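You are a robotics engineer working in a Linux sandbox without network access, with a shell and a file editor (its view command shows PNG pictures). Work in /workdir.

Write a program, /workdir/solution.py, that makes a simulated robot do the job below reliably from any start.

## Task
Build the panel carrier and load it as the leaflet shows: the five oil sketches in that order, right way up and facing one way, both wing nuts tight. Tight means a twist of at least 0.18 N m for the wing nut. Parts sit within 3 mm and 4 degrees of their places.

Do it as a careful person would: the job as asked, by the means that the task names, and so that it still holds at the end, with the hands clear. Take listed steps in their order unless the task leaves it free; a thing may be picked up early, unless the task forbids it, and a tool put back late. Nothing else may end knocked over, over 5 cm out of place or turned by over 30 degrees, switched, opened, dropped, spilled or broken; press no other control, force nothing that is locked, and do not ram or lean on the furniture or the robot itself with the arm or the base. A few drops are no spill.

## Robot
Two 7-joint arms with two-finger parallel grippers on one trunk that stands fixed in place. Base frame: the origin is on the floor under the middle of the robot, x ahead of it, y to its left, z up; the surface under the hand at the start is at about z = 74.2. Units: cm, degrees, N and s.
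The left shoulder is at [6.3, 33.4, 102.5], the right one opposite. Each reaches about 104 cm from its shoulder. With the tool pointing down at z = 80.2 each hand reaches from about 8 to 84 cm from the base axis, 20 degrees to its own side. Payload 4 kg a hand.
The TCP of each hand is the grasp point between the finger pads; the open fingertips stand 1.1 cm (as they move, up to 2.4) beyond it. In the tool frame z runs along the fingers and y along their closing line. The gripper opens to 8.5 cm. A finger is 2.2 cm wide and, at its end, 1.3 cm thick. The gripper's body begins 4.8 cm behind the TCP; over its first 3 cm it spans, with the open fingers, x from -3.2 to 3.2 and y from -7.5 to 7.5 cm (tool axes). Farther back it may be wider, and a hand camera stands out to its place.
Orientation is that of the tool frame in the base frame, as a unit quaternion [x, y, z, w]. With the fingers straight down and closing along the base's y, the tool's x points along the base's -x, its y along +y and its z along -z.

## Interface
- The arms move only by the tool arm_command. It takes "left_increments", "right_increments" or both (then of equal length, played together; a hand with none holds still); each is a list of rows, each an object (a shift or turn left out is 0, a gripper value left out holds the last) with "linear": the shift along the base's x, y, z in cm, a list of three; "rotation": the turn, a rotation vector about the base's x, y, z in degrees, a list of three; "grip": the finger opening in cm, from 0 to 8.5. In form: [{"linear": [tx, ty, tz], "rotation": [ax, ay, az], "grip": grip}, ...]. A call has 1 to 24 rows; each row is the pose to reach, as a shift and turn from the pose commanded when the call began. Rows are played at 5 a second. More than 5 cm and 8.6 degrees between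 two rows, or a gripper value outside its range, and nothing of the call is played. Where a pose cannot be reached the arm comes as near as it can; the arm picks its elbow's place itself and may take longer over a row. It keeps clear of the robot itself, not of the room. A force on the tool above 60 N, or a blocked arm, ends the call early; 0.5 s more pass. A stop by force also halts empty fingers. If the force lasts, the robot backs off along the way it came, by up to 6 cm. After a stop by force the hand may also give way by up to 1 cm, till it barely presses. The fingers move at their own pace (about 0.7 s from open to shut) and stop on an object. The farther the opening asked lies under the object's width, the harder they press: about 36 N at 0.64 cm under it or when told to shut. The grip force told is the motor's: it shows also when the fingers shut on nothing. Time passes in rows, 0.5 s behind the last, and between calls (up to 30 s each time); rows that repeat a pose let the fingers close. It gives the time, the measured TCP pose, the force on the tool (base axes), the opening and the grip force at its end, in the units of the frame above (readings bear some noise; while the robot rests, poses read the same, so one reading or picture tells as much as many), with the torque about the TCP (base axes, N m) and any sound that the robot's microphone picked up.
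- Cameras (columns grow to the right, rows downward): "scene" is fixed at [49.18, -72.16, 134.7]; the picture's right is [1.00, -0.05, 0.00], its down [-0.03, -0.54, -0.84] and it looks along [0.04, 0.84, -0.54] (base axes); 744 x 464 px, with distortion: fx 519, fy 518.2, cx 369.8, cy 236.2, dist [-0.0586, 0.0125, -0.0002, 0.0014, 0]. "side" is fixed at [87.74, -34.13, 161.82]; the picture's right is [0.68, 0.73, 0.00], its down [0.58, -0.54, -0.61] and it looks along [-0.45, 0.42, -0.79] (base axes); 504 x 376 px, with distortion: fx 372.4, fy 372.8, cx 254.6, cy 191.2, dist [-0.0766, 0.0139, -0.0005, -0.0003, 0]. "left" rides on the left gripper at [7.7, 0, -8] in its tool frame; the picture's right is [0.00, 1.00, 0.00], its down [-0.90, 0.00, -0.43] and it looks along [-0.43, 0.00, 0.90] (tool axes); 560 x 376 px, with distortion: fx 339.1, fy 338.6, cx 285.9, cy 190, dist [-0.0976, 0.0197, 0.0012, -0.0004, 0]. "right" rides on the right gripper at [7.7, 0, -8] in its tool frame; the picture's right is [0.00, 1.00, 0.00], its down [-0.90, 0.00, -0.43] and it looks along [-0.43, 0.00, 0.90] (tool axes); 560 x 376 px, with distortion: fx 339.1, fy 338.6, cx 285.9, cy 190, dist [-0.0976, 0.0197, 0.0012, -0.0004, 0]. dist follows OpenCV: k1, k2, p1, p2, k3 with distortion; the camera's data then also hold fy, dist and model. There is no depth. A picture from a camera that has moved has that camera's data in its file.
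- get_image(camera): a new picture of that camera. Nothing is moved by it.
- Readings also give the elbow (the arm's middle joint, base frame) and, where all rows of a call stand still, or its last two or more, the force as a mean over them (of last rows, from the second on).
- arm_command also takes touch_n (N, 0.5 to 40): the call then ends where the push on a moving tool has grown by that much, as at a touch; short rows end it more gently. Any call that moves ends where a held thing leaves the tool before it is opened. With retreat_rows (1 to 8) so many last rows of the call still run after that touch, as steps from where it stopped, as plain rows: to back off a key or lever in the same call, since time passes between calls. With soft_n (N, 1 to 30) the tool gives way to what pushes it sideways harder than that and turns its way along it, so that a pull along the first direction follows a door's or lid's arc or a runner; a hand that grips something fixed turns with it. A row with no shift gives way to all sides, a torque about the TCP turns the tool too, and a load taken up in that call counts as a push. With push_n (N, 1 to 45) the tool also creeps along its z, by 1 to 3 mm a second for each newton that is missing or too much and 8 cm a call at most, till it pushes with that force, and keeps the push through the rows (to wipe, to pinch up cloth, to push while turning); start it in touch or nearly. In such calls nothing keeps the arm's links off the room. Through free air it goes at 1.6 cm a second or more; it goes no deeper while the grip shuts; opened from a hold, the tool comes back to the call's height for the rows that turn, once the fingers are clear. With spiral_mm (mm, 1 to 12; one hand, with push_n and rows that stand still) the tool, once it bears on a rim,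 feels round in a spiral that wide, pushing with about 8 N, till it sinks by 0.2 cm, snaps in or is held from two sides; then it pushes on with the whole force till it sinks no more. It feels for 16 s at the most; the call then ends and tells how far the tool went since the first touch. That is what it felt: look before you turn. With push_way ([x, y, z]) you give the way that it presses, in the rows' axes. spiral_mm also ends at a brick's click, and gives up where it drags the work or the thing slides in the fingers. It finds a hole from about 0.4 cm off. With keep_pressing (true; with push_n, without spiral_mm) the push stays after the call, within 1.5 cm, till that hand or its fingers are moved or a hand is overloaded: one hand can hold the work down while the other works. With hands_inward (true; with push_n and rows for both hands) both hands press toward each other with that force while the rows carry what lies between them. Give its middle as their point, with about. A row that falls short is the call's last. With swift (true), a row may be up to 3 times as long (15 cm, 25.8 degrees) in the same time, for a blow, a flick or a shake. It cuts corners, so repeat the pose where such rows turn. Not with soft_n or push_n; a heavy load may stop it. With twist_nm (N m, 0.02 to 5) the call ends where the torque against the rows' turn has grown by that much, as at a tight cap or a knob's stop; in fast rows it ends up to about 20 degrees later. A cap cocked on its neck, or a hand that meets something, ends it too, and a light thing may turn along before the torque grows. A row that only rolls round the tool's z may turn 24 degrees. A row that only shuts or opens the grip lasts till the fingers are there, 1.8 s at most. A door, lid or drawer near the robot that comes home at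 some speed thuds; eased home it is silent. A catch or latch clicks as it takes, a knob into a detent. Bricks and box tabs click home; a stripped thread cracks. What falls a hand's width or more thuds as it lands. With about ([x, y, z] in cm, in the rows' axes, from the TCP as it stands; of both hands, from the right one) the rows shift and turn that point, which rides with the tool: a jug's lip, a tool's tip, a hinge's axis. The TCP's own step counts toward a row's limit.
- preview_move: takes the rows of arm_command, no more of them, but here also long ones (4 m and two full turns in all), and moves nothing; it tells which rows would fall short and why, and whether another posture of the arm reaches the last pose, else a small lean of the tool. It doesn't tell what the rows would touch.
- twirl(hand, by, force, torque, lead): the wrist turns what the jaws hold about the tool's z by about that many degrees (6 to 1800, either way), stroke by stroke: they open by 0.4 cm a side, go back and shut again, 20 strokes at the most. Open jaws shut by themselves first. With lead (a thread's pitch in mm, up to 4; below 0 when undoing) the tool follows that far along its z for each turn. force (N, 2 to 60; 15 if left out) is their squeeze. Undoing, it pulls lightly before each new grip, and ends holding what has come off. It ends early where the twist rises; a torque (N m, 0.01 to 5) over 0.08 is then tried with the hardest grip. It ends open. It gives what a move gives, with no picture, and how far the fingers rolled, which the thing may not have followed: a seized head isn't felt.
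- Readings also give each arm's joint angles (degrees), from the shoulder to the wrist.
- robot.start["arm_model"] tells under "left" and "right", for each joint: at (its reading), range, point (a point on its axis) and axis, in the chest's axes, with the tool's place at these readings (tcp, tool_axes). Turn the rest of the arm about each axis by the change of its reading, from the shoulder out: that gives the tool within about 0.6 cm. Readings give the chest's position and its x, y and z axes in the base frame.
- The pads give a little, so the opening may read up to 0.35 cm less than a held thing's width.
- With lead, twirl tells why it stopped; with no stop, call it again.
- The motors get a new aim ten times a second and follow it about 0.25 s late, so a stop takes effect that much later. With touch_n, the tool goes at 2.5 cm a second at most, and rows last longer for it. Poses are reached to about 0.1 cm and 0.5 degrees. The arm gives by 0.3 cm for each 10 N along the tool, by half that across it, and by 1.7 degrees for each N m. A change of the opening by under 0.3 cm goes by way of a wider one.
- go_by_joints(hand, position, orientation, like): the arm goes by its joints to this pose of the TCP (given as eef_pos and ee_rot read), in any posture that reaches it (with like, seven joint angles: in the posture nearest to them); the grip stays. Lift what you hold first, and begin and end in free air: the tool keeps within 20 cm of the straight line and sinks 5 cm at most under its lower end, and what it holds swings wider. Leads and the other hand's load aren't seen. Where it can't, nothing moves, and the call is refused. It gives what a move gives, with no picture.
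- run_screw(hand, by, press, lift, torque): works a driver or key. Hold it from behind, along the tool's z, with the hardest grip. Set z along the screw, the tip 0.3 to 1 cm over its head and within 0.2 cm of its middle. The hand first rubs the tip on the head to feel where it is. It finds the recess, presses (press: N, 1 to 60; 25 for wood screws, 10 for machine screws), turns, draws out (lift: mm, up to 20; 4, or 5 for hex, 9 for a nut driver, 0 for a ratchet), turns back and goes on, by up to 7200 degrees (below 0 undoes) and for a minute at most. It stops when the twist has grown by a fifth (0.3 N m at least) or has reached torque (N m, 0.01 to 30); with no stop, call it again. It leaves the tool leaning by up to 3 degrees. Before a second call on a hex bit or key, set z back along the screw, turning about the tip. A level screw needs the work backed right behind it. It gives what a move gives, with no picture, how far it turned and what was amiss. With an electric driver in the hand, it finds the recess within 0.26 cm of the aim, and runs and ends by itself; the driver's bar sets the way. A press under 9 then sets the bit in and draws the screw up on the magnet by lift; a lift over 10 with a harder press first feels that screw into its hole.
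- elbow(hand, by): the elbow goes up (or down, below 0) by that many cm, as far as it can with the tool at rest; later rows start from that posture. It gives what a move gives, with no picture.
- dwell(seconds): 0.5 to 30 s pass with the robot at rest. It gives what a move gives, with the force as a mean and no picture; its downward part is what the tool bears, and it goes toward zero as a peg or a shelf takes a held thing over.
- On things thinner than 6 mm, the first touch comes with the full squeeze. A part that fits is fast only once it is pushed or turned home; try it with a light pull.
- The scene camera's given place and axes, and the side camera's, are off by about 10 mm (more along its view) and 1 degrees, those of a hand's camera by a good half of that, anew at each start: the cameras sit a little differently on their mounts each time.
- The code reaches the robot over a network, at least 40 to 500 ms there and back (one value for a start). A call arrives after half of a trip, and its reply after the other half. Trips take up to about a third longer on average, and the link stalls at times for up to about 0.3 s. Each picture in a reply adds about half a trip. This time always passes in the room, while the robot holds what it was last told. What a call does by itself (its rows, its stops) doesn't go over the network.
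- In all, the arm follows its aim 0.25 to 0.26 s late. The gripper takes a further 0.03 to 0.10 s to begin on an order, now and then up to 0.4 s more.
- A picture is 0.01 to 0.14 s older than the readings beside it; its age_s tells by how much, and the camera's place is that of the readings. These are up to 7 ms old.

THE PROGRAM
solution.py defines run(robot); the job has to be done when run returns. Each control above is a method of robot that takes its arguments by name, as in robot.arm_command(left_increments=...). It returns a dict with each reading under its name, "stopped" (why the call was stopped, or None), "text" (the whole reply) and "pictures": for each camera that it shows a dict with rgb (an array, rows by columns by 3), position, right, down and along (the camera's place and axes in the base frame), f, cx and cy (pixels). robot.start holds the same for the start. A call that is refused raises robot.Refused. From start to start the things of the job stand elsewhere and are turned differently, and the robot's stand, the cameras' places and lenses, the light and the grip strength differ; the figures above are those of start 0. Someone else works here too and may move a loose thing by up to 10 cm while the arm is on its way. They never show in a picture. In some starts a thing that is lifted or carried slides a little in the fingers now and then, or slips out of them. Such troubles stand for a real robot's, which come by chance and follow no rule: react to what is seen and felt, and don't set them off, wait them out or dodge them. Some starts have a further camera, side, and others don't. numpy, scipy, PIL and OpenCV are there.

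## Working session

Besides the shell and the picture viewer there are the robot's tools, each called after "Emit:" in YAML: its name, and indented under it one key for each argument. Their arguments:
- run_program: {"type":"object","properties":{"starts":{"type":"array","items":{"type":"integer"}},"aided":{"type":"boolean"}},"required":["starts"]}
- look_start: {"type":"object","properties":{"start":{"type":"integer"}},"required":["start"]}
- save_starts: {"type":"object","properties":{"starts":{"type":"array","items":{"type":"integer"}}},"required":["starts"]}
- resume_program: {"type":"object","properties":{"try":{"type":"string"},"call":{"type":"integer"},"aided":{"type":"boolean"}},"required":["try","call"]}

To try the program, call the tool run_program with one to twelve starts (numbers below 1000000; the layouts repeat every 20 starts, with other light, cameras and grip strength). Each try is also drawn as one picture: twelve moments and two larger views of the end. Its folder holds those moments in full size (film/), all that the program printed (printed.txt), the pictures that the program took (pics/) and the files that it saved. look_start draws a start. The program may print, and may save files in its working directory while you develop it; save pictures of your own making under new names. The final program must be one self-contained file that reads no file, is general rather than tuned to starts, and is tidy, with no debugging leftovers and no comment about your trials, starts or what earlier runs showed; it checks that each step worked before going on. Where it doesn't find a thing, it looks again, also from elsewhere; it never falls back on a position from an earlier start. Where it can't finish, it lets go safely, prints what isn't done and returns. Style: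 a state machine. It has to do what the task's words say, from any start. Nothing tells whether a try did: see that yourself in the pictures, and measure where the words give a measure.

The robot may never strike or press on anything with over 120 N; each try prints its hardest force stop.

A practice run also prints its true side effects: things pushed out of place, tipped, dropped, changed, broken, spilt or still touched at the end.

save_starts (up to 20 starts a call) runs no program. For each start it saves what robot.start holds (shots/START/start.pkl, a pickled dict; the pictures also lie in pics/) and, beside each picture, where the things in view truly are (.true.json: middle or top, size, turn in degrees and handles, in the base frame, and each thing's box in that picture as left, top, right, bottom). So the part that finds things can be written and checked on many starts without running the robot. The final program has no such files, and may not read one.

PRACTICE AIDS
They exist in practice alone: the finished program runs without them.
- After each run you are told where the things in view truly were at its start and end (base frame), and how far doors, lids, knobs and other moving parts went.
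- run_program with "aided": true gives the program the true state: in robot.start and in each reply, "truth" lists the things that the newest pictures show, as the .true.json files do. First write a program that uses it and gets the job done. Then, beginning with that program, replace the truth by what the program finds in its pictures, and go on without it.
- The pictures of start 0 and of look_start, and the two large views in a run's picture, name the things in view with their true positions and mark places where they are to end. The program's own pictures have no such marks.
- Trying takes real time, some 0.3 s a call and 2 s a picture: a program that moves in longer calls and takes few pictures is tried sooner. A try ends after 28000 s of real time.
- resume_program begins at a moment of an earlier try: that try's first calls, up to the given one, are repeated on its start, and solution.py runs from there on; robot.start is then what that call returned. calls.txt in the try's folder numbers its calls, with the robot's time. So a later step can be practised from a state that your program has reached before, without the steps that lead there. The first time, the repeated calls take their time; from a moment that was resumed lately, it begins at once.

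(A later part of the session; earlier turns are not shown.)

```bash
cd /workdir; cat src/f_plan.py; sed -n 1,260p src/g_job.py
```

```text
# ---------------------------------------------------------------- choosing a hand and a grasp

STROKE_START, LIFT = 280.0, 8.0


class Grip:
    """One way to hold a kind of part, over its centre of mass.

    width: between the pads; opening: to come down with; tips: the fingers' least height over the part's foot;
    middle: the height at which the pads bear; pitches, yaws: turns of the hand about its closing line and about
    the vertical, the best pitch first; looks: level shifts of the tool, in its own axes, that show the seat well.
    """

    def __init__(self, width, opening, tips, middle, pitches=(0,), yaws=(0, 180), looks=((-4, 0), (0, 0))):
        self.width, self.opening, self.tips, self.middle = width, opening, tips, middle
        self.pitches, self.yaws, self.looks = pitches, yaws, looks
        self.hand_shape = Shape(hand_solids(opening), spacing=0.7)

    def grasps(self):
        """Tool poses in the part's frame, each with a cost."""
        for pitch, yaw in itertools.product(self.pitches, self.yaws):
            tool = pointing_down(self.middle * UP, yaw, pitch)
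            beyond = (self.middle - self.tips - 1.1 * abs(tool[2, 0])) / -tool[2, 2]
            yield tool @ pose((beyond - fingertip(self.width)) * UP), abs(pitch - self.pitches[0]) / 5


# The first grip of each kind is the one for fitting; the others only serve to fetch a part from an awkward place.
GRIPS = {
    BOARD: [Grip(2.4, 4.2, 7.4, 9.1, (0, 15, -10), looks=((-7, 0), (0, 0))),
            Grip(2.4, 4.2, 7.4, 9.1, (30, -25))],
    SKETCH: [Grip(0.4, 2.2, 6.6, 8.3, (5, 15, 25, -12), looks=((-5, 4), (-2, 0)))],
    HANDLE: [Grip(0.9, 3.0, 1.9, GRIP_Z, (-15, -25, 0), looks=((-2, 4), (0, 0))),
             Grip(0.9, 3.0, 2.4, GRIP_Z, (20, 35, -35))],
    NUT: [Grip(0.4, 2.2, 1.15, 1.7),
          Grip(0.4, 2.2, 1.1, 1.7, (15, -15, 30, -30)),
          Grip(3.72, 5.2, 0.3, 1.58, (0, 15, -15, 30, -30, 45, -45), yaws=(90, 270))],
}


def strain(hand, tool):
    """How ill a pose suits an arm; infinite where the arm cannot take it."""
    stretch, twist = hand.stretch(tool), abs(hand.twist(tool) - 180)
    if not LEAST_REACH < stretch < FULL_REACH or twist > 162:
        return math.inf
    return max(0, stretch - 62) ** 2 / 25 + max(0, 38 - stretch) ** 2 / 25 + (twist / 130) ** 4


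class Transfer:
    """Taking a part with a hand and a grasp (a pose in the part's frame) to a seat in a host's frame."""

    def __init__(self, part, hand, grip, grasp, host, seat):
        self.part, self.hand, self.grip, self.grasp, self.host, self.seat = part, hand, grip, grasp, host, seat
        self.cost, self.failures = 0.0, 0

    @property
    def fitting(self):
        return self.host.shape is BASE

    @property
    def entry(self):
        """How far over its seat the part first meets what guides it."""
        if not self.fitting:
            return STAND.high[2] - SLOT_Z if self.part.colour else 0.0
        return (HOUSING_Z + BOARD_TOP if self.part.colour else ROD_TOP) - self.seat[2, 3]

    def take(self, height=0.0):
        """The tool's pose for taking the part, raised by a height."""
        return lifted(self.part.pose @ self.grasp, height)

    def put(self, height=0.0):
        """The tool's pose with the part in its seat, raised by a height."""
        return lifted(self.host.pose @ self.seat @ self.grasp, height)

    def held_pose(self):
        return self.hand.tool @ inverse(self.grasp)

    def misfit(self):
        """The held part's pose in the frame of its seat."""
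        return inverse(self.host.pose @ self.seat) @ self.held_pose()

    def pads(self):
        """The point between the pads, in the part's frame."""
        return apply(self.grasp, (0, 0, 1.0))

    def slid(self, drop, angle):
        """The grasp after the part has slid down by a length and turned between the pads, about its y axis."""
        return pose(self.pads() + drop * UP, (0, -angle, 0)) @ pose(-self.pads()) @ self.grasp

    def leading_end(self):
        """The end of the part (1 or -1 along its x) that lies under the camera."""
        return np.sign(apply(self.grasp, CAMERA_MOUNT[:3, 3])[0])

    def overlap(self):
        """How far the fingers reach down over the part's top."""
        tips = apply(self.grasp, [(x, 0, fingertip(self.grip.width)) for x in (-1.1, 1.1)])
        return self.part.shape.high[2] - tips[:, 2].min()

    def put_strain(self):
        cost = strain(self.hand, self.put(self.entry + 0.8))
        if self.fitting and self.part.shape is NUT:
            cost += abs(self.hand.twist(self.put()) - STROKE_START) / 10
        return cost

    def cramp(self, scene, tool, *left_out):
        """How little room the open hand has on its way down to a pose; infinite where it has none."""
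        room = min(scene.room(self.grip.hand_shape, lifted(tool, height), self.part, *left_out)
                   for height in (0, 3, 6, 10))
        return 30 * max(0.0, 1.0 - room) if room > 0.2 else math.inf


def plan(scene, hands, part, host, seats, grips):
    """The easiest transfer of a part to one of the seats, or None."""
    options = []
    for hand, grip in itertools.product(hands, grips):
        for grasp, cost in grip.grasps():
            best = min((Transfer(part, hand, grip, grasp, host, seat) for seat in seats), key=Transfer.put_strain)
            best.cost = cost + best.put_strain() + max(strain(hand, best.take(height)) for height in (0, LIFT))
            if best.cost < math.inf:
                best.cost += best.cramp(scene, best.take()) + best.cramp(scene, best.put(), *scene.parts_of(host))
            if best.cost < math.inf:
                options.append(best)
    return min(options, key=lambda option: option.cost, default=None)


def next_parts(scene):
    """The parts of the leaflet's first step that is not done."""
    steps = [scene.boards, *([scene.sketches[colour]] for colour in scene.order), [scene.handle], scene.nuts]
    return next(filter(None, ([part for part in step if part not in scene.carrier] for step in steps)), [])


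def free_seats(scene, part):
    """The places in the carrier that are open to a part, each as a list of poses that are equally right."""
    if part.shape is BOARD:
        seats = [[upright((side * (ROD_X + BORE_Y), 0, HOUSING_Z), side * 90)] for side in (-1, 1)]
    elif part.shape is NUT:
        seats = [[upright((side * ROD_X, 0, NUT_SEAT_Z), yaw) for yaw in range(0, 360, 10)] for side in (-1, 1)]
    elif part.shape is HANDLE:
        seats = [[upright((0, 0, HOUSING_Z + BOARD_TOP), yaw) for yaw in (0, 180)]]
    else:
        seats = [[pose((0, (2 - scene.order.index(part.colour)) * GROOVE_PITCH, DECK_Z))]]
    filled = [other.pose for other in scene.carrier if other.shape is part.shape]
    return [poses for poses in seats if all(distance(scene.base.pose @ poses[0], place) > 1 for place in filled)]


def plan_fitting(scene, hands, parts):
    """The transfer of one of these like parts into the carrier that leaves the other one easy too, or None."""
    pairings = [[plan(scene, hands, part, scene.base, seats, GRIPS[part.shape][:1]) for part, seats in zip(parts, order)]
                for order in itertools.permutations(free_seats(scene, parts[0]))]
    best = min(pairings, key=lambda pairing: sum(option.cost if option else 1000 for option in pairing))
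    return min(filter(None, best), key=lambda option: option.cost, default=None)


def free_spots(scene, part):
    """Upright poses on the table with room round the part, the nearest first. They lie among the other things."""
    x, y = np.array([thing.pose[:2, 3] for thing in scene.others(scene.leaflet)]).T
    spots = [upright((a, b, scene.table_z), 0) for a in np.arange(x.min(), x.max() + 1, 3.0)
             for b in np.arange(y.min(), y.max() + 8, 3.0)]
    for spot in sorted(spots, key=lambda spot: distance(spot, part.pose)):
        for yaw in range(0, 360 if part.shape is BOARD else 180, 45):
            if scene.room(part.shape, spot @ upright((0, 0, 0), yaw), part) > 3:
                yield spot @ upright((0, 0, 0), yaw)


def plan_relay(scene, hands, part):
    """A transfer of the part to a spot on the table from which it can be fitted, or None."""
    origin = part.pose
    if not plan(scene, hands, part, scene.table, [origin], GRIPS[part.shape]):
        return None
    for spot in itertools.islice(free_spots(scene, part), 150):
        part.pose = spot
        onward = plan_fitting(scene, hands, [part])
        part.pose = origin
        if onward and onward.cramp(scene, spot @ onward.grasp) == 0:
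            relay = plan(scene, hands, part, scene.table, [spot], GRIPS[part.shape])
            if relay:
                return relay
    return None


# ---------------------------------------------------------------- the job

ORDER = ('purple', 'blue', 'green', 'yellow', 'red')
# (point on the table, twist, pitch, distance) for the left hand; the right one takes the mirror image.
SURVEY = [((54, 14), 40, -3, 47), ((44, 30), 100, -25, 44), ((46, 14), 140, 5, 32), ((50, 16), 180, -25, 45),
          ((44, 26), 220, 0, 32), ((46, 6), 260, -25, 44), ((52, 24), 320, -10, 36)]
PARKED = np.array([32.0, 55.0, 110.0])
# Sketches and the handle go in one end first; ENDS is how far their ends lie from their middle.
ENDS = {SKETCH: 7.5, HANDLE: ROD_X}
SWING = 0.26
FINGER_END = 2.1
SOCKET, SOCKET_TIPS, SOCKET_LAG = 1.2, 1.45, 21.0
TIGHT = 0.26
MOST_SETBACKS = 8


class Setback(Exception):
    """A step did not work out. thing: what has to be looked for again; again: the state to go on with at once."""

    def __init__(self, reason, thing=None, again=None):
        super().__init__(reason)
        self.thing, self.again = thing, again


class Job:
    """The state machine: each state is a method that returns the name of the next one."""

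    def __init__(self, robot):
        self.robot = robot
        self.hands = [Hand(robot, name) for name in ('right', 'left')]
        self.scene = Scene(74.2)
        self.scene.order = ORDER
        self.hand, self.holder, self.transfer = self.hands[0], None, None
        self.tight, self.strokes = [], 0
        self.missing, self.setbacks, self.surveys = None, 0, 0

    def run(self, state='survey'):
        while state:
            try:
                state = getattr(self, state)()
            except (Setback, self.robot.Refused) as trouble:
                print(f'{state}: {trouble}')
                self.note('SETBACK', state, trouble)
                self.missing = getattr(trouble, 'thing', None)
                self.setbacks += 1
                after = {'give_up': 'finish', 'finish': None}
                onward = getattr(trouble, 'again', None) or 'recover'
                state = after.get(state, onward if self.setbacks <= MOST_SETBACKS else 'give_up')

    # ------------------------------------------------------------ moving about

    @property
    def held(self):
        """The part in the hand that is in use, as a list of one or none."""
        return [self.transfer.part] if self.hand is self.holder else []

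    def other(self, hand):
        return self.hands[hand is self.hands[0]]

    def use(self, hand):
        """Gets the other hand out of this one's way."""
        self.park(self.other(hand))
        self.hand = hand

    def park(self, hand):
        position = PARKED * (1, hand.side, 1)
        if np.linalg.norm(hand.tool[:3, 3] - position) > 3:
            self.hand = hand
            self.travel(pointing_down(position, hand.bearing(position) + np.clip(hand.wrist, 90, 270)))

    def load(self):
        """The held part's solids, in the tool's frame."""
        return [apply(inverse(self.transfer.grasp), solid) for part in self.held for solid in part.shape.solids]

    def overhead(self, tool):
        """The pose over this one at which the hand and its load clear everything on the table."""
        scene, corners = self.scene, np.vstack(hand_solids(self.hand.opening) + self.load())
        tops = [apply(thing.pose, thing.shape.corners)[:, 2].max() for thing in scene.others(scene.leaflet, *self.held)]
        level = max(tops + [scene.table_z + ROD_TOP]) + (4.0 if self.held else 2.0)
        for _ in range(2):
            tool = self.hand.within_reach(lifted(tool, max(0.0, level - apply(tool, corners)[:, 2].min())))
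        return tool

    def go(self, target, **options):
        stopped = self.hand.move(target, **options)
        self.expect_held()
        if stopped:
            raise Setback(f'a move was stopped: {stopped}')

    def gripping(self):
        return -0.3 < self.transfer.hand.opening - self.transfer.grip.width < 0.2

    def expect_held(self):
        if self.held and not self.gripping():
            self.note('LOST', self.transfer.held_pose(), self.hand.opening, self.hand.reading['stopped'])
            raise Setback(f'the {self.transfer.part.name} left the fingers', self.transfer.part)

    def rise(self):
        top = self.overhead(self.hand.tool)
        if top[2, 3] > self.hand.tool[2, 3] + 0.2:
            self.go(top, rest=0)

    def travel(self, target, grip=None):
        """Goes up, across and, feeling for anything in the way, down to a pose."""
        self.rise()
        if not self.held:
            self.hand.unwind()
        top = self.overhead(target)
        high_enough = top[2, 3] < target[2, 3] + 0.2
        self.go(top, grip=grip, rest=2 if high_enough else 0)
        if not high_enough:
            self.go(target, step=1.0, rest=2, touch_n=8)

    # ------------------------------------------------------------ looking

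    def look_from(self, target, twist, pitch, span):
        hand = self.hand
        self.travel(self.overhead(hand.viewpoint(target, hand.bearing(target) + twist, pitch, span)))
        return self.view()

    def view(self):
        """A picture by the hand in use, in which its load is known to hide things."""
        view = self.hand.view()
        if self.held:
            self.follow_slide(view)
        view.fingers = Solids(view.fingers.solids + self.load())
        return view

    def see_loose(self, part, views):
        fit = self.scene.fit_loose(part, part.pose, views)
        self.note('loose', part.name, inverse(part.pose) @ fit.pose, fit.support, fit.cross_support)
        if fit.support < LEAST_SUPPORT:
            raise Setback(f'the {part.name} is not where it was', part)
        part.pose = fit.pose

    def see_carrier(self, views):
        scene = self.scene
        fit = scene.fit_carrier(scene.base.pose, views, *self.held)
        self.note('carrier', inverse(scene.base.pose) @ fit.pose, fit.support, fit.cross_support)
        if fit.support < LEAST_SUPPORT - 0.08:
            raise Setback('the carrier is not where it was', scene.base)
        scene.move_carrier(fit.pose)

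    def fit_held(self, view, freedom, reach, slide=np.eye(4), **options):
        """Fits the held part, which may have moved about the point between the pads."""
        transfer = self.transfer
        pads = transfer.pads()
        guess = transfer.held_pose() @ pose(pads) @ slide @ pose(-pads)
        return fit_edges(alone(transfer.part.shape), guess, [view], freedom, reach=reach, pivot=pads, **options)

    def measure_held(self):
        """Measures where along its length the part is held."""
        transfer = self.transfer
        fit = self.fit_held(self.hand.view(), (0.1, 0.1, 0.01, 0.1, 0.05, 0.1), 9, colour=transfer.part.colour)
        change = inverse(transfer.held_pose()) @ fit.pose
        self.note('held', change, fit.support, fit.cross_support)
        transfer.grasp = pose((-change[0, 3], 0, 0)) @ transfer.grasp

    def follow_slide(self, view):
        """Sees how far the part has slid down in the fingers. A sketch shows edge on, so its slide has to be felt."""
        transfer, part = self.transfer, self.transfer.part
        if part.colour:
            return
        freedom = (0.01, 0.01, 0.3, 1.0 if part.shape is HANDLE else 0.03, 0.05, 0.03)
        fits = [self.fit_held(view, freedom, 6, pose(-drop * UP))
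                for drop in np.arange(0, max(0.1, transfer.overlap() - 0.3), 0.35)]
        fit = max(fits, key=lambda fit: fit.support + fit.cross_support / 2 + 0.05 * (fit is fits[0]))
        drop = transfer.held_pose()[2, 3] - fit.pose[2, 3]
        self.note('slide', inverse(transfer.held_pose()) @ fit.pose, fit.support, fit.cross_support)
        if fit.support < 0.25:
            raise Setback(f'the {part.name} has moved in the fingers', again='put_back')
        transfer.grasp = inverse(fit.pose if drop > 0.2 else lifted(fit.pose, drop)) @ self.hand.tool

    # ------------------------------------------------------------ states: finding things

    def survey(self):
        """Looks over the whole table with both hands, each time from slightly different places."""
        scene, views, heights = self.scene, [], []
        offset = apply(upright((0, 0, 0), 140 * self.surveys), (5 * (self.surveys > 0), 0, 0))
        self.surveys += 1
        for hand in self.hands:
            self.use(hand)
            stops = [((x, y * hand.side, scene.table_z) + offset, 180 + hand.side * (twist - 180), pitch, span)
                     for (x, y), twist, pitch, span in SURVEY]
            stops.sort(key=lambda stop: stop[1], reverse=bool(hand.wrist > 180))
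            own = [self.look_from(*stop) for stop in stops]
            views += own
            if not hand.eye.calibrated:
                result = calibrate(hand.eye, own, scene.table_z)
                self.note('calibration', hand.name, result)
                if not result:
                    raise Setback(f'the {hand.name} camera saw too little of the table')
                heights.append(result[0])
                hand.eye.calibrated = True
        if heights:
            scene.table_z = float(np.mean(heights))
        if not scene.search_carrier(views):
            raise Setback('the base was not found')
        unseen = scene.search_loose(scene.loose(), views)
        self.note('found', *[(t.name, t.pose) for t in scene.things], 'unseen', *[t.name for t in unseen])
        needed = [thing.name for thing in unseen if thing.pose is None or thing in next_parts(scene)]
        if needed:
            raise Setback(f'not found: {", ".join(needed)}')
        self.choose_front()
        return 'choose'

    def choose_front(self):
        """Either long side of the empty carrier can be its front; takes the one that is easier to load."""
        scene = self.scene
        if any(part.colour for part in scene.carrier):
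            return
        fronts = [scene.base.pose, scene.base.pose @ HALF_TURN]
        costs = []
        for scene.base.pose in fronts:
            plans = [plan_fitting(scene, self.hands, [sketch]) for sketch in scene.sketches.values()]
            costs.append(sum(option.cost if option else 1000 for option in plans))
        scene.base.pose = fronts[np.argmin(costs)]

    def search(self):
        """Looks round the place where the missing thing was last seen."""
        scene, thing = self.scene, self.missing
        centre = np.r_[(scene.stand if thing.colour else thing).pose[:2, 3], scene.table_z + 5]
        twists = sorted((70, 140, 220, 290), reverse=bool(self.hand.wrist > 180))
        views = [self.look_from(centre, twist, -15, 38) for twist in twists]
        reach = 25 if thing.colour else 16
        region = centre[:2] - reach, centre[:2] + reach
        if thing is scene.base:
            if not scene.search_carrier(views, region, *self.held):
                raise Setback('the carrier was not found nearby', thing if self.held else None)
            return 'carry' if self.held else 'choose'
        sought = [other for other in scene.loose() if other.colour] if thing.colour else [thing]
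        unseen = scene.search_loose(sought, views, region)
        self.note('search', thing.name, thing.pose, 'unseen', *[t.name for t in unseen])
        return 'survey' if thing in unseen else 'choose'

    # ------------------------------------------------------------ states: fitting a part

    def choose(self):
        scene = self.scene
        if any(nut in scene.carrier and nut not in self.tight for nut in scene.nuts):
            return 'straddle'
        parts = next_parts(scene)
        if not parts:
            return 'finish'
        self.transfer = plan_fitting(scene, self.hands, parts) or plan_relay(scene, self.hands, parts[0])
        if not self.transfer:
            raise Setback(f'no way was found to fit the {parts[0].name}')
        self.note('transfer', self.transfer.part.name, self.transfer.hand.name, self.transfer.part.pose, self.transfer.seat, self.transfer.grasp, self.transfer.cost)
        return 'pick'

    def pick(self):
        transfer = self.transfer
        hand, part, grip = transfer.hand, transfer.part, transfer.grip
        self.use(hand)
        over = transfer.overlap() + 1.5
        before = pose(part.pose[:3, :3] @ (0, -9 if part.colour else 0, 0))
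        self.travel(hand.within_reach(before @ transfer.take(over + 7)), grip.opening)
        views = [self.view()]
```

```bash
cd /workdir; sed -n 260,610p src/g_job.py; cat dev/devrun.py
```

```text
        views = [self.view()]
        self.see_loose(part, views)
        self.note('facing', part.colour and self.scene.facing(part, part.pose, views))
        if part.colour and self.scene.facing(part, part.pose, views) < 0:
            part.pose = part.pose @ HALF_TURN
            raise Setback(f'the {part.name} faces the other way', again='choose')
        self.travel(transfer.take(over))
        views.append(self.view())
        self.see_loose(part, views[1:])
        self.see_loose(part, views)
        self.go(transfer.take(over - 0.8), rest=0)
        if hand.move(transfer.take(), step=0.5, touch_n=4):
            raise Setback(f'the fingers met something beside the {part.name}', part)
        hand.set_grip(0)
        self.note('gripped', hand.opening, hand.reading[hand.name + '_grasp_force'], inverse(transfer.take()) @ hand.tool)
        if not self.gripping():
            raise Setback(f'the fingers did not close on the {part.name}', part)
        self.holder = hand
        # The pads square the part up; only what lies in their plane is kept of the tool's error.
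        error = inverse(transfer.take()) @ hand.tool
        transfer.grasp = transfer.grasp @ pose(error[:3, 3] * (1, 0, 1), turn_of(error) * (0, 1, 0))
        self.measure_held()
        return 'lift'

    def lift(self):
        """Draws the part straight up from its place, unless something else comes up with it."""
        transfer, hand, start = self.transfer, self.hand, self.hand.tool
        caught = hand.shift(LIFT * UP, step=0.5, rest=0, touch_n=7 if transfer.part.shape is BOARD else 3)
        self.note('lifted', caught, hand.force, hand.reading[hand.name + '_grasp_force'])
        self.expect_held()
        if caught:
            hand.move(start, step=0.5, touch_n=8)
            hand.set_grip(transfer.grip.opening)
            raise Setback(f'the {transfer.part.name} is caught', transfer.part)
        return 'carry' if transfer.fitting else 'set_down'

    def carry(self):
        """Takes the part over its seat, looking at it and at the carrier from two places."""
        transfer, views = self.transfer, []
        for shift in transfer.grip.looks:
            hover = transfer.put(transfer.entry + max(2.0, transfer.overlap() + 0.4 if transfer.part.colour else 0))
            hover = pose(pointing_down((0, 0, 0), lean_and_yaw(hover)[1])[:3, :2] @ shift) @ hover
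            if views:
                self.go(hover, step=1.0, rest=2, touch_n=8)
            else:
                self.travel(self.overhead(hover))
            views.append(self.view())
            self.see_carrier(views)
        return {BOARD: 'thread_board', SKETCH: 'gauge', HANDLE: 'insert', NUT: 'start_nut'}[transfer.part.shape]

    def gauge(self):
        """Touches the boards' tops with a sketch's lower corners, to learn how it has slid and turned in the fingers."""
        transfer, hand = self.transfer, self.hand
        top = transfer.host.pose @ transfer.seat @ pose((0, -GROOVE_PITCH / 2, transfer.entry))
        reach, leading, touches = ENDS[SKETCH], transfer.leading_end(), []

        def heights(values):
            grasp = transfer.slid(*values)
            return [apply(inverse(top) @ tool @ inverse(grasp), corner)[2] for tool, corner in touches]

        drop, doubt = 0.0, transfer.overlap() + 0.8
        for end, step in ((leading, 0.2), (-leading, 0.12)):
            corner = np.array([end * reach, 0, 0])
            tool = top @ pose((end * (ROD_X + BORE_Y), 0, drop), (0, end * 8, 0)) @ pose(-corner) @ transfer.grasp
            self.go(lifted(tool, doubt), touch_n=4)
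            touched = hand.move(lifted(tool, -1.9), step=step, touch_n=1.5)
            self.expect_held()
            if not touched:
                raise Setback(f'the {transfer.part.name} hangs askew in the fingers', again='put_back')
            touches.append((hand.tool, corner))
            drop, doubt = heights((0, 0))[0], 1.9
            self.go(lifted(hand.tool, 2), rest=0)
        self.note('gauge', np.array(heights((0, 0))), least_squares(heights, (0, 0)).x)
        transfer.grasp = transfer.slid(*least_squares(heights, (0, 0)).x)
        self.go(transfer.put(transfer.entry + 1.0))
        self.measure_held()
        return 'insert'

    def line_up(self):
        """Brings the part just over its way in."""
        transfer = self.transfer
        for _ in range(3):
            self.hand.move(transfer.put(transfer.entry + 0.25), touch_n=3)
            error = transfer.misfit()
            self.note('align', error, self.hand.reading['stopped'])
            if np.abs(error[:2, 3]).max() < 0.06 and np.abs(turn_of(error)).max() < 0.4:
                break

    def lower(self, by, step, touch):
        """Lowers the held part until it touches. Returns how far it then is over its seat."""
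        stopped = self.hand.shift((0, 0, -by), step=step, touch_n=touch)
        self.note('lower', stopped, self.transfer.misfit(), self.hand.force, self.hand.torque)
        self.expect_held()
        return self.transfer.misfit()[2, 3]

    def feel_round(self, push, width):
        self.hand.play([self.hand.tool] * 4, push_n=push, spiral_mm=width, push_way=[0, 0, -1])
        self.note('spiral', self.hand.reading['stopped'], self.transfer.misfit(), self.hand.force)
        self.expect_held()
        return self.transfer.misfit()[2, 3]

    def thread_board(self):
        """Sets the board's bore on its rod."""
        transfer = self.transfer
        for _ in range(3):
            self.line_up()
            if self.lower(1.2, 0.15, 2) < transfer.entry - 0.5 or self.feel_round(6, 3) < transfer.entry - 0.5:
                return 'seat'
        raise Setback('the board did not go on its rod')

    def insert(self):
        """Eases a part in, one end after the other: each end sinks slowly while it swings to and fro over its way in."""
        transfer, hand = self.transfer, self.hand
        reach, entry = ENDS[transfer.part.shape], transfer.host.pose @ lifted(transfer.seat, transfer.entry)
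        inward = -transfer.leading_end()
        corner = pose((-inward * reach, 0, 0))

        def tool(first, second):
            """The first end at this (inward, across, up) from its way in, and the second at this (across, up)."""
            turn = inward * np.degrees([0, first[2] - second[1], second[0] - first[1]]) / (2 * reach)
            return entry @ corner @ pose(np.multiply(first, (inward, 1, 1)), turn) @ inverse(corner) @ transfer.grasp

        share = np.linspace(0, 1, 22)
        width = SWING * np.minimum(1, 4 * (1 - share))
        along, across, sinking = width * np.sin(10 * np.pi * share), width * np.sin(6 * np.pi * share), 0.1 - 0.65 * share
        if transfer.part.colour:
            # The first corner is kept clear of its groove's floor, and then drawn toward it to free the other.
            first, second = np.full_like(share, 0.28), np.full_like(share, -0.12)
        else:
            first, second = 0.6 * along, 0.3 * along
        stopped = hand.play([tool((first[0], 0, 0.2), (0, 1.2))] * 4, touch_n=4)
        free = hand.force[2]
        for end, poses in ((inward, [tool((x, y, z), (y, z + 1.0)) for x, y, z in zip(first, across, sinking)]),
                           (-inward, [tool((x, 0, -0.65), (y, z)) for x, y, z in zip(second, across, sinking)])):
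            stopped = stopped or hand.play(poses + poses[-1:] * 2, touch_n=12)
            self.note('stage', stopped, inverse(entry) @ transfer.held_pose(), hand.force @ entry[:3, :3], hand.torque @ entry[:3, :3], hand.force[2] - free)
            self.expect_held()
            if stopped:
                raise Setback(f'the {transfer.part.name} met something')
            if hand.force[2] - free > 1.8:
                transfer.grasp = transfer.slid(0, end * math.degrees(0.5 / reach))
                raise Setback(f'an end of the {transfer.part.name} did not go in')
        return 'seat'

    def seat(self):
        """Slides the part down into its seat; a board that stands on the housing's rim is wiggled in.

        A sketch is let go a little earlier, since only the fingers' ends fit between it and its neighbour.
        """
        transfer, hand = self.transfer, self.hand
        for attempt in range(7 if transfer.part.shape is BOARD else 3):
            height = transfer.misfit()[2, 3]
            if attempt and transfer.part.shape is BOARD and height < 1:
                wiggle = [upright((0, 0.15 * math.sin(4 * angle), 0), (1 + attempt) * math.sin(angle))
                          for angle in np.linspace(0, 2 * np.pi, 22)]
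                seat = lifted(transfer.host.pose @ transfer.seat, height)
                hand.play([seat @ step @ transfer.grasp for step in wiggle], push_n=5, push_way=[0, 0, -1])
                self.note('wiggle', hand.reading['stopped'], transfer.misfit(), hand.force)
                self.go(transfer.put(transfer.misfit()[2, 3] + 0.3))
            elif attempt:
                self.go(transfer.put(height + 0.2))
            short = transfer.overlap() - FINGER_END if transfer.part.colour else -0.7
            height = self.lower(transfer.misfit()[2, 3] - short, 0.4, 3.5 + 2 * min(attempt, 2))
            if height > max(short, 0) + 0.25:
                self.view()
                height = transfer.misfit()[2, 3]
            if height < -0.55 and not transfer.part.colour:
                raise Setback(f'the {transfer.part.name} met no seat', self.scene.base)
            if height < max(short, 0) + 0.25:
                return 'release'
        raise Setback(f'the {transfer.part.name} did not go home')

    def release(self):
        scene, transfer = self.scene, self.transfer
        part = transfer.part
        self.hand.set_grip(0.9 if part.colour else transfer.grip.opening)
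        self.holder = None
        part.pose = transfer.host.pose @ transfer.seat
        if transfer.fitting:
            scene.carrier.append(part)
        self.go(lifted(self.hand.tool, transfer.overlap() + 3), step=1.0, rest=2)
        return 'check' if transfer.fitting else 'choose'

    def check(self):
        """Sees that the part sits in its seat."""
        scene, part = self.scene, self.transfer.part
        for twist in (None, 130, 230):
            views = [self.look_from(part.pose[:3, 3], twist, -15, 36) if twist else self.view()]
            fit = fit_edges(alone(part.shape), part.pose, views, IN_CARRIER, scene.others(part), colour=part.colour)
            self.note('check', part.name, inverse(part.pose) @ fit.pose, fit.support, fit.cross_support)
            if fit.support > LEAST_SUPPORT:
                self.setbacks = 0
                self.see_carrier(views)
                return 'choose'
        scene.carrier.remove(part)
        raise Setback(f'the {part.name} is not in its seat', part)

    def set_down(self):
        """Stands the part on its spot outside the carrier."""
        transfer = self.transfer
        self.travel(transfer.put(transfer.entry + transfer.overlap() + 2))
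        self.lower(transfer.misfit()[2, 3] + 1.5, 0.25, 4)
        if transfer.part.colour:
            self.feel_round(6, 3)
        return 'release'

    # ------------------------------------------------------------ states: the wing nuts

    def start_nut(self):
        """Gives the nut its first half turn on the rod, and tries it with a light pull."""
        scene, transfer, hand = self.scene, self.transfer, self.hand
        self.line_up()
        if self.lower(1.1, 0.12, 2) < transfer.entry - 0.6:
            raise Setback('the nut missed the rod', scene.base)
        if self.setbacks:
            self.feel_round(5, 2)
        axis = pose(transfer.held_pose()[:3, 3])
        hand.play([axis @ upright((0, 0, 0), -8 * k) @ inverse(axis) @ hand.tool for k in range(1, 24)],
                  push_n=4, push_way=[0, 0, -1])
        self.note('turned', hand.reading['stopped'], transfer.misfit(), hand.force, hand.torque)
        held = hand.shift((0, 0, 0.8), step=0.1, touch_n=2.5)
        self.note('pull', held, transfer.misfit(), hand.force)
        if not (held and self.gripping()):
            raise Setback('the nut did not take the thread')
        transfer.part.pose = scene.base.pose @ transfer.seat @ upright((0, 0, transfer.entry - 0.15), yaw_of(transfer.misfit()))
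        scene.carrier.append(transfer.part)
        self.holder, self.setbacks, self.strokes = None, 0, 0
        hand.set_grip(transfer.grip.opening)
        return 'straddle'

    def loose_nut(self):
        return next(nut for nut in self.scene.nuts if nut in self.scene.carrier and nut not in self.tight)

    def socket_pose(self, nut, height=0.0, turn=0.0):
        """The tool's pose with the fingers on both sides of the wings, and room in the wrist for a stroke."""
        tool = lifted(nut.pose, height + SOCKET_TIPS + fingertip(SOCKET)) @ pointing_down((0, 0, 0), turn)
        return tool if 160 < self.hand.twist(tool) <= 340 else tool @ HALF_TURN

    def straddle(self):
        """Looks at the carrier and brings the open fingers down over the nut's wings."""
        hand, nut = self.hand, self.loose_nut()
        if distance(hand.tool, nut.pose) > 1:
            self.travel(self.socket_pose(nut, 1.5), 2.4)
        else:
            self.go(lifted(hand.tool, 1.6), grip=2.4, rest=0)
            self.go(self.socket_pose(nut, 1.5), rest=2)
        self.see_carrier([self.view()])
        for turn in (0, 60, -60):
            self.go(self.socket_pose(nut, 1.4, turn))
            if not hand.move(self.socket_pose(nut, 0, turn), step=0.35, touch_n=3):
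                hand.set_grip(SOCKET)
                return 'stroke'
            self.go(lifted(hand.tool, 1.0), rest=0)
        raise Setback('the fingers did not get over the wings', self.scene.base)

    def stroke(self):
        """Turns the nut by half a turn, or until it resists."""
        hand, nut = self.hand, self.loose_nut()
        end = max(hand.twist(hand.tool) - 180 - SOCKET_LAG, 40)
        while (left := hand.twist(hand.tool) - end) > 5:
            stopped = hand.roll(-left, 20 if self.strokes < 7 else 9, twist_nm=0.12)
            self.note('stroke', self.strokes, stopped, inverse(nut.pose) @ hand.tool, hand.force, hand.torque, hand.opening)
            if (stopped or abs(hand.torque[2]) > 0.1) and self.tighten():
                self.tight.append(nut)
                break
        self.strokes += 1
        sunk = min(THREAD_PITCH / 2, nut.pose[2, 3] - self.scene.table_z - NUT_SEAT_Z)
        nut.pose = upright(nut.pose[:3, 3] - sunk * UP, lean_and_yaw(hand.tool)[1] + SOCKET_LAG)
        if nut in self.tight:
            self.go(hand.tool, grip=2.4)
            self.go(lifted(hand.tool, 3), step=1.0)
            self.setbacks = 0
            return 'choose'
        if self.strokes > 40:
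            raise Setback('the nut does not come tight')
        if self.strokes % 4 == 0:
            return 'straddle'
        hand.roll(SOCKET_LAG / 3, 8)
        self.go(lifted(hand.tool, 1.4), rest=0)
        hand.roll(hand.twist(self.socket_pose(nut)) - hand.twist(hand.tool), 22)
        self.go(self.socket_pose(nut, 1.3), rest=0)
        return 'straddle' if hand.move(self.socket_pose(nut), step=0.35, touch_n=3) else 'stroke'

    def tighten(self):
        """Turns on in small steps while the nut resists. Returns whether the twist reached the mark twice."""
        hand, twists = self.hand, []
        while hand.twist(hand.tool) > 15:
            step = 1.5 if twists and twists[-1] > TIGHT else 4
            hand.play([hand.tool @ upright((0, 0, 0), step)] * 3)
            twists.append(abs(hand.torque[2]))
            self.note('step', hand.twist(hand.tool), hand.force, hand.torque, hand.opening)
            if len(twists) > 1 and (min(twists[-2:]) > TIGHT or max(twists[-2:]) < 0.08):
                return twists[-1] > TIGHT
        return False

    # ------------------------------------------------------------ states: trouble, and the end

    def back_out(self):
        """Lifts the hand clear: with its part if it still holds one, else with the fingers open."""
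        transfer = self.transfer
        if self.holder and self.gripping():
            self.use(self.holder)
            if transfer.misfit()[2, 3] < transfer.entry + 1 and distance(transfer.held_pose(), transfer.put()) < 4:
                self.hand.shift((0, 0, transfer.entry + 1 - transfer.misfit()[2, 3]), step=0.5, touch_n=12)
        else:
            self.holder = None
            if transfer and self.hand.opening < transfer.grip.opening:
                self.hand.set_grip(transfer.grip.opening)
        self.rise()

    def recover(self):
        """Backs out of whatever went wrong, and has the scene or the held part looked at again."""
        self.back_out()
        if self.missing:
            return 'search'
        if not self.held:
            return 'survey'
        self.transfer.failures += 1
        return 'carry' if self.transfer.fitting and self.transfer.failures < 3 else 'put_back'

    def put_back(self):
        """Returns the held part to where it was taken, so that it can be gripped afresh."""
        self.back_out()
        self.transfer.host, self.transfer.seat = self.scene.table, self.transfer.part.pose
        return 'set_down' if self.held else 'survey'

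    def give_up(self):
        if self.put_back() == 'set_down':
            self.set_down()
            self.release()
        return 'finish'

    def finish(self):
        scene = self.scene
        undone = [f'{part.name} not fitted' for part in scene.sought if part not in scene.carrier + [scene.leaflet]]
        undone += ['nut not tight' for nut in scene.nuts if nut in scene.carrier and nut not in self.tight]
        print('Not done: ' + ', '.join(undone) if undone else 'The carrier is built and loaded, and both nuts are tight.')
        for hand in sorted(self.hands, key=lambda hand: hand is not self.hand):
            self.park(hand)


def run(robot):
    Job(robot).run()
"""Development wrapper: logs, counts calls and pickles the job at each state."""
import json, sys, pickle, os, time, traceback
sys.path.insert(0,'/workdir')
import carrier as C
import numpy as np
_play=C.Hand.play
def play(self,poses,*a,**k):
    r=_play(self,poses,*a,**k)
    if r=='fell short' and 'push_n' not in k: note(None,'FELL SHORT',poses[-1],self.tool,self.stretch(poses[-1]),self.twist(poses[-1]),self.reading[self.name+'_joint angles'],self.reading['text'][-250:])
    return r
C.Hand.play=play
np.set_printoptions(precision=2,suppress=True,linewidth=220)
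class Counting:
    def __init__(s,robot,n=0): s._r=robot; s.n=n; s.start=robot.start; s.Refused=robot.Refused; s.t=0; s.pics=0
    def __getattr__(s,k):
        f=getattr(s._r,k)
        def g(**kw):
            r=f(**kw); s.n+=1; s.t=r.get('t',s.t); s.pics+=k=='get_image'
            if k=='get_image' and isinstance(r.get('truth'),list): open('truth.jsonl','a').write(json.dumps([s.n,s.pics,r['truth']])+'\n')
            return r
        return g
    def __reduce__(s): return (int,(0,))
def fmt(w):
    if isinstance(w,np.ndarray) and w.shape==(4,4): return '['+' '.join(f'{v:.2f}' for v in w[:3,3])+' | '+' '.join(f'{v:.1f}' for v in C.turn_of(w))+']'
    if isinstance(w,float): return f'{w:.2f}'
    if isinstance(w,tuple): return '('+' '.join(map(fmt,w))+')'
    return str(w)
SURVEYS=2; LOG=None; R=None; T0=time.time()
def note(self,*w):
    print(f'{R.n} p{R.pics}',*map(fmt,w),file=LOG,flush=True)
C.Job.note=note
def shape_names(): return {id(v):k for k,v in vars(C).items() if isinstance(v,C.Shape)}
class P(pickle.Pickler):
    def persistent_id(s,o): return shape_names().get(id(o)) if isinstance(o,C.Shape) else None
class U(pickle.Unpickler):
    def persistent_load(s,k): return getattr(C,k)
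def load(f): return U(open(f,'rb')).load()
STATES='gauge put_back thread_board lift survey read_leaflet search choose pick carry insert seat release check set_down start_nut straddle stroke recover give_up finish inspect'.split()
def main(robot,resume=None,hook=None):
    global LOG,R
    LOG=open('log.txt','w'); R=Counting(robot); state='survey'
    if resume:
        job,state,R.n=load(resume); job.robot=R
        for h in job.hands:
            h.robot=R
            if 'left_eef_pos' in robot.start:
                old=h.tool; h.reading=robot.start; note(job,'resume diff',C.inverse(old)@h.tool)
    else: job=C.Job(R)
    for name in [n for n in STATES if hasattr(C.Job,n)]:
        def wrap(f,name=name):
            def g(self):
                for h in self.hands: h.reading={k:v for k,v in h.reading.items() if k!='pictures'}
                P(open(f's{R.n:04d}_{name}.pkl','wb')).dump((self,name,R.n))
                note(self,'==',name,f't={R.t:.0f} real={time.time()-T0:.0f}')
                return f(self)
            return g
        setattr(C.Job,name,wrap(getattr(C.Job,name)))
    _s=C.Job.survey
    def survey(self):
        if self.surveys>=SURVEYS: print('dev stop'); return None
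        return _s(self)
    C.Job.survey=survey
    try:
        if hook: hook(job,state)
        else: job.run(state)
    except Exception:
        traceback.print_exc(file=LOG); LOG.flush()
    note(job,'== end',f't={R.t:.0f} real={time.time()-T0:.0f}')
```

```bash
cd /workdir; cat dev/ed.py dev/log.sh dev/hook.sh; cat dev/h_ins.py | head -60; cat dev/mock.py | head -70; cat dev/lv.py
```

```text
def sub(f,a,b,cnt=1):
    f='/workdir/src/'+f; s=open(f).read(); assert s.count(a)>=1,(f,a[:60]); open(f,'w').write(s.replace(a,b,cnt))
def between(f,a,b,new):
    f='/workdir/src/'+f; s=open(f).read(); i=s.index(a); j=s.index(b,i); open(f,'w').write(s[:i]+new+s[j:])
# usage: log.sh rundir-glob [width]
cat /workdir/runs/$1/log.txt | sed -E 's/stopped in row ([0-9]+) \((left|right) hand\): the force on the tool changed[^[]*/T\1 /; s/stopped in row ([0-9]+) \((left|right) hand\): ([^;]*);[^[]*/S\1(\3) /; s/-0\.0+([ ]|\])/0\1/g; s/ 0\.0+([ ]|\])/ 0\1/g' | cut -c1-${2:-200}
# usage: hook.sh pkl hookfile
cd /workdir; sh dev/build.sh
printf "import sys\nsys.path[:0]=['/workdir','/workdir/dev']\nimport devrun, $2\ndef run(robot):\n    devrun.main(robot,'$1',$2.hook)\n" > solution.py
from carrier import *
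import devrun
ERR=[(0,0,0),(.1,0,0),(-.1,0,0),(0,.12,0),(0,-.12,0),(0,0,.8),(0,0,-.8),(.1,.1,0),(-.1,-.1,0),(.1,-.1,0),(-.1,.1,0),(0,0,0),(.18,0,0),(-.18,0,0),(0,.2,0),(0,0,0)]
def hook(job,state):
    for e in ERR:
        t=job.transfer; sc=job.scene
        try:
            job.carry()
            sc.move_carrier(sc.base.pose@upright((e[0],e[1],0),e[2]))
            if t.part.colour: job.gauge()
            res=job.insert()
        except Setback as s: res=str(s)
        tr=job.robot.get_image(camera=job.hand.name)['truth']
        x=[x for x in tr if t.part.name in x['name']]; b=[x for x in tr if 'base' in x['name']]
        job.note('RESULT',e,res,x and (x[0]['tilt'],x[0]['centre'][2]),b and (b[0]['centre'],b[0]['yaw']))
        job.back_out()
        if "askew" in res:
            s='put_back'
            while s!='carry':
                try: s=getattr(job,s)()
                except Setback as z: job.note('SETBACK',s,z); job.missing=z.thing; s=z.again or 'recover'
_hook=hook
def step(job,s):
    try: return getattr(job,s)()
    except Setback as z:
        job.note('SETBACK',s,z); job.missing=z.thing; return z.again or 'recover'
def hook(job,state):
    job.scene.order=()
    Job.choose_front=lambda s:None
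    s=state
    while not(s=='carry' and job.transfer.part.shape is HANDLE): s=step(job,s)
    _hook(job,s)
"""Kinematic stand-in that only exercises the code paths."""
import sys, pickle, random, collections
sys.path[:0]=['/workdir','/workdir/dev']
import carrier as C, numpy as np
from carrier import *
from plan1 import mk
class Mock:
    class Refused(Exception): pass
    def __init__(s,i):
        s.start=pickle.load(open(f'/workdir/shots/{i}/start.pkl','rb')); s.r=dict(s.start); s.n=0
    def tool(s,n):
        m=pose(s.r[n+'_eef_pos']); m[:3,:3]=Rotation.from_quat(s.r[n+'_ee_rot']).as_matrix(); return m
    def arm_command(s,**k):
        job=s.job; s.n+=1; s.r=dict(s.r); s.r['stopped']=None
        for h in job.hands:
            n=h.name; rows=k.get(n+'_increments')
            if not rows: continue
            assert 1<=len(rows)<=24
            T0=s.tool(n); prev=T0; J=list(s.r[n+'_joint angles']); s.r[n+'_wrist_torque']=[0,0,0]
            for row in rows:
                T=pose(turn=row['rotation'])@T0; T[:3,3]=T0[:3,3]+row['linear']
                d=inverse(prev)@T; w=turn_of(d)
                assert np.linalg.norm(d[:3,3])<=5 and (np.linalg.norm(w)<=8.6 or (np.linalg.norm(w[:2])<0.1 and abs(w[2])<=24)),(STATE,d[:3,3],w)
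                J[6]+=wrap(h.twist(T)-h.twist(prev))*h.roll_sign; prev=T
                if h.stretch(T)>73.6: print('  far',STATE,h.stretch(T))
                if 'grip' in row:
                    assert 0<=row['grip']<=8.5
                    s.r[n+'_width']=row['grip'] or job.transfer.grip.width
            t=job.transfer
            if 'touch_n' in k and job.holder is h and STATE in('seat','set_down','start_nut','gauge'):
                z=(inverse(t.host.pose@t.seat)@T@inverse(t.grasp))[2,3]; floor=t.entry-0.1 if STATE in('start_nut','gauge') else 0
                if STATE=='gauge': z-=1.05
                if (z<floor and not(STATE=='gauge' and k['touch_n']>2)) or k['touch_n']==2.5: T=lifted(T,floor-z); s.r['stopped']='touch'
            if STATE=='stroke' and job.strokes>4: s.r[n+'_wrist_torque']=[0,0,0.3]
            if job.holder is h and random.random()<P/4: s.r[n+'_width']=0.0
            s.r[n+'_eef_pos']=T[:3,3].tolist(); s.r[n+'_ee_rot']=Rotation.from_matrix(T[:3,:3]).as_quat().tolist(); s.r[n+'_joint angles']=J
        return s.r
    def get_image(s,camera):
        p=dict(s.start['pictures'][camera]); c=s.tool(camera)@CAMERA_MOUNT
        p.update(position=c[:3,3],right=c[:3,0],down=c[:3,1],along=c[:3,2]); return {'pictures':{camera:p}}
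def fake_fit(parts,guess,*a,**k):
    return Fit(guess,*((0.1,0.0) if random.random()<P else (0.9,0.9)))
C.fit_edges=fake_fit; C.calibrate=lambda *a:(74.2,0.01)
C.Scene.search_carrier=lambda *a:True
C.Scene.search_loose=lambda s,things,*a:[t for t in things if random.random()<P]
C.Job.note=lambda *a:None
seen=collections.Counter()
for name in [n for n,f in vars(C.Job).items() if n in 'gauge put_back survey read_leaflet search choose pick lift carry inspect thread_board insert seat release check set_down start_nut straddle stroke recover give_up finish'.split()]:
    def w(f,name=name):
        def g(self):
            global STATE; STATE=name; seen[name]+=1; return f(self)
        return g
    setattr(C.Job,name,w(getattr(C.Job,name)))
if __name__=='__main__':
  P=float(sys.argv[1])
  for i in map(int,sys.argv[2:]):
    random.seed(i); r=Mock(i); r.job=job=C.Job(r); job.scene=mk(i)[0]; job.run(); print(i,r.n,dict(seen)); seen.clear()
import sys, json, glob
sys.path[:0]=['/workdir','/workdir/dev']
from carrier import *
import devrun
from devrun import fmt, load
def rundir(n): return glob.glob(f'/workdir/runs/{n:03d}_*')[0]
def state(n,call):
    return load(sorted(glob.glob(f'{rundir(n)}/s{call:04d}_*.pkl'))[-1])[0]
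def pics(n): return sorted(glob.glob(rundir(n)+'/pics/*.png'),key=lambda f:int(f.split('/')[-1].split('_')[0]))
def view(f,job,opening):
    d=json.load(open(f[:-4]+'.json')); d['rgb']=cv2.imread(f)[...,::-1]
    return View(d,[h for h in job.hands if h.name in f.split('/')[-1]][0].eye,opening)
def draw(v,parts,place,others=(),sc=2,im=None,col=(0,0,255)):
    if im is None: im=cv2.resize(v.rgb[...,::-1],None,fx=sc,fy=sc,interpolation=cv2.INTER_CUBIC)
    p=edge_samples(parts,place,v,others)[:,:3]
    for q in (v.project(apply(place,p))+.5)*sc-.5: cv2.circle(im,(int(round(q[0])),int(round(q[1]))),1,col,-1)
    return im
def rd(tag): return glob.glob(f'/workdir/runs/{tag}')[0]
def hp(tag):
    """hand pictures of a run; index = p number in log"""
    P=sorted(glob.glob(rd(tag)+'/pics/*.png'),key=lambda f:int(f.split('/')[-1].split('_')[0]))
    n0=sum(1 for f in P[:4] if ('scene' in f or 'side' in f))+2
    return [None]+P[n0:]
def st(tag,call):
    F=sorted(glob.glob(rd(tag)+'/s[0-9]*.pkl')); F=[f for f in F if int(f.split('/')[-1][1:5])<=call]
    return load(max(F,key=lambda f:(int(f.split('/')[-1][1:5]),os.path.getmtime(f))))[0]
import os
def mont(ims,cols,out='a',sc=1):
    ims=[cv2.resize(i,None,fx=sc,fy=sc,interpolation=cv2.INTER_AREA) for i in ims]
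    H=max(i.shape[0] for i in ims);W=max(i.shape[1] for i in ims); rows=(len(ims)+cols-1)//cols
    M=np.zeros((H*rows,W*cols,3),np.uint8)
    for k,i in enumerate(ims): M[k//cols*H:k//cols*H+i.shape[0],k%cols*W:k%cols*W+i.shape[1]]=i
    cv2.imwrite(f'/workdir/view/{out}.png',M)
```

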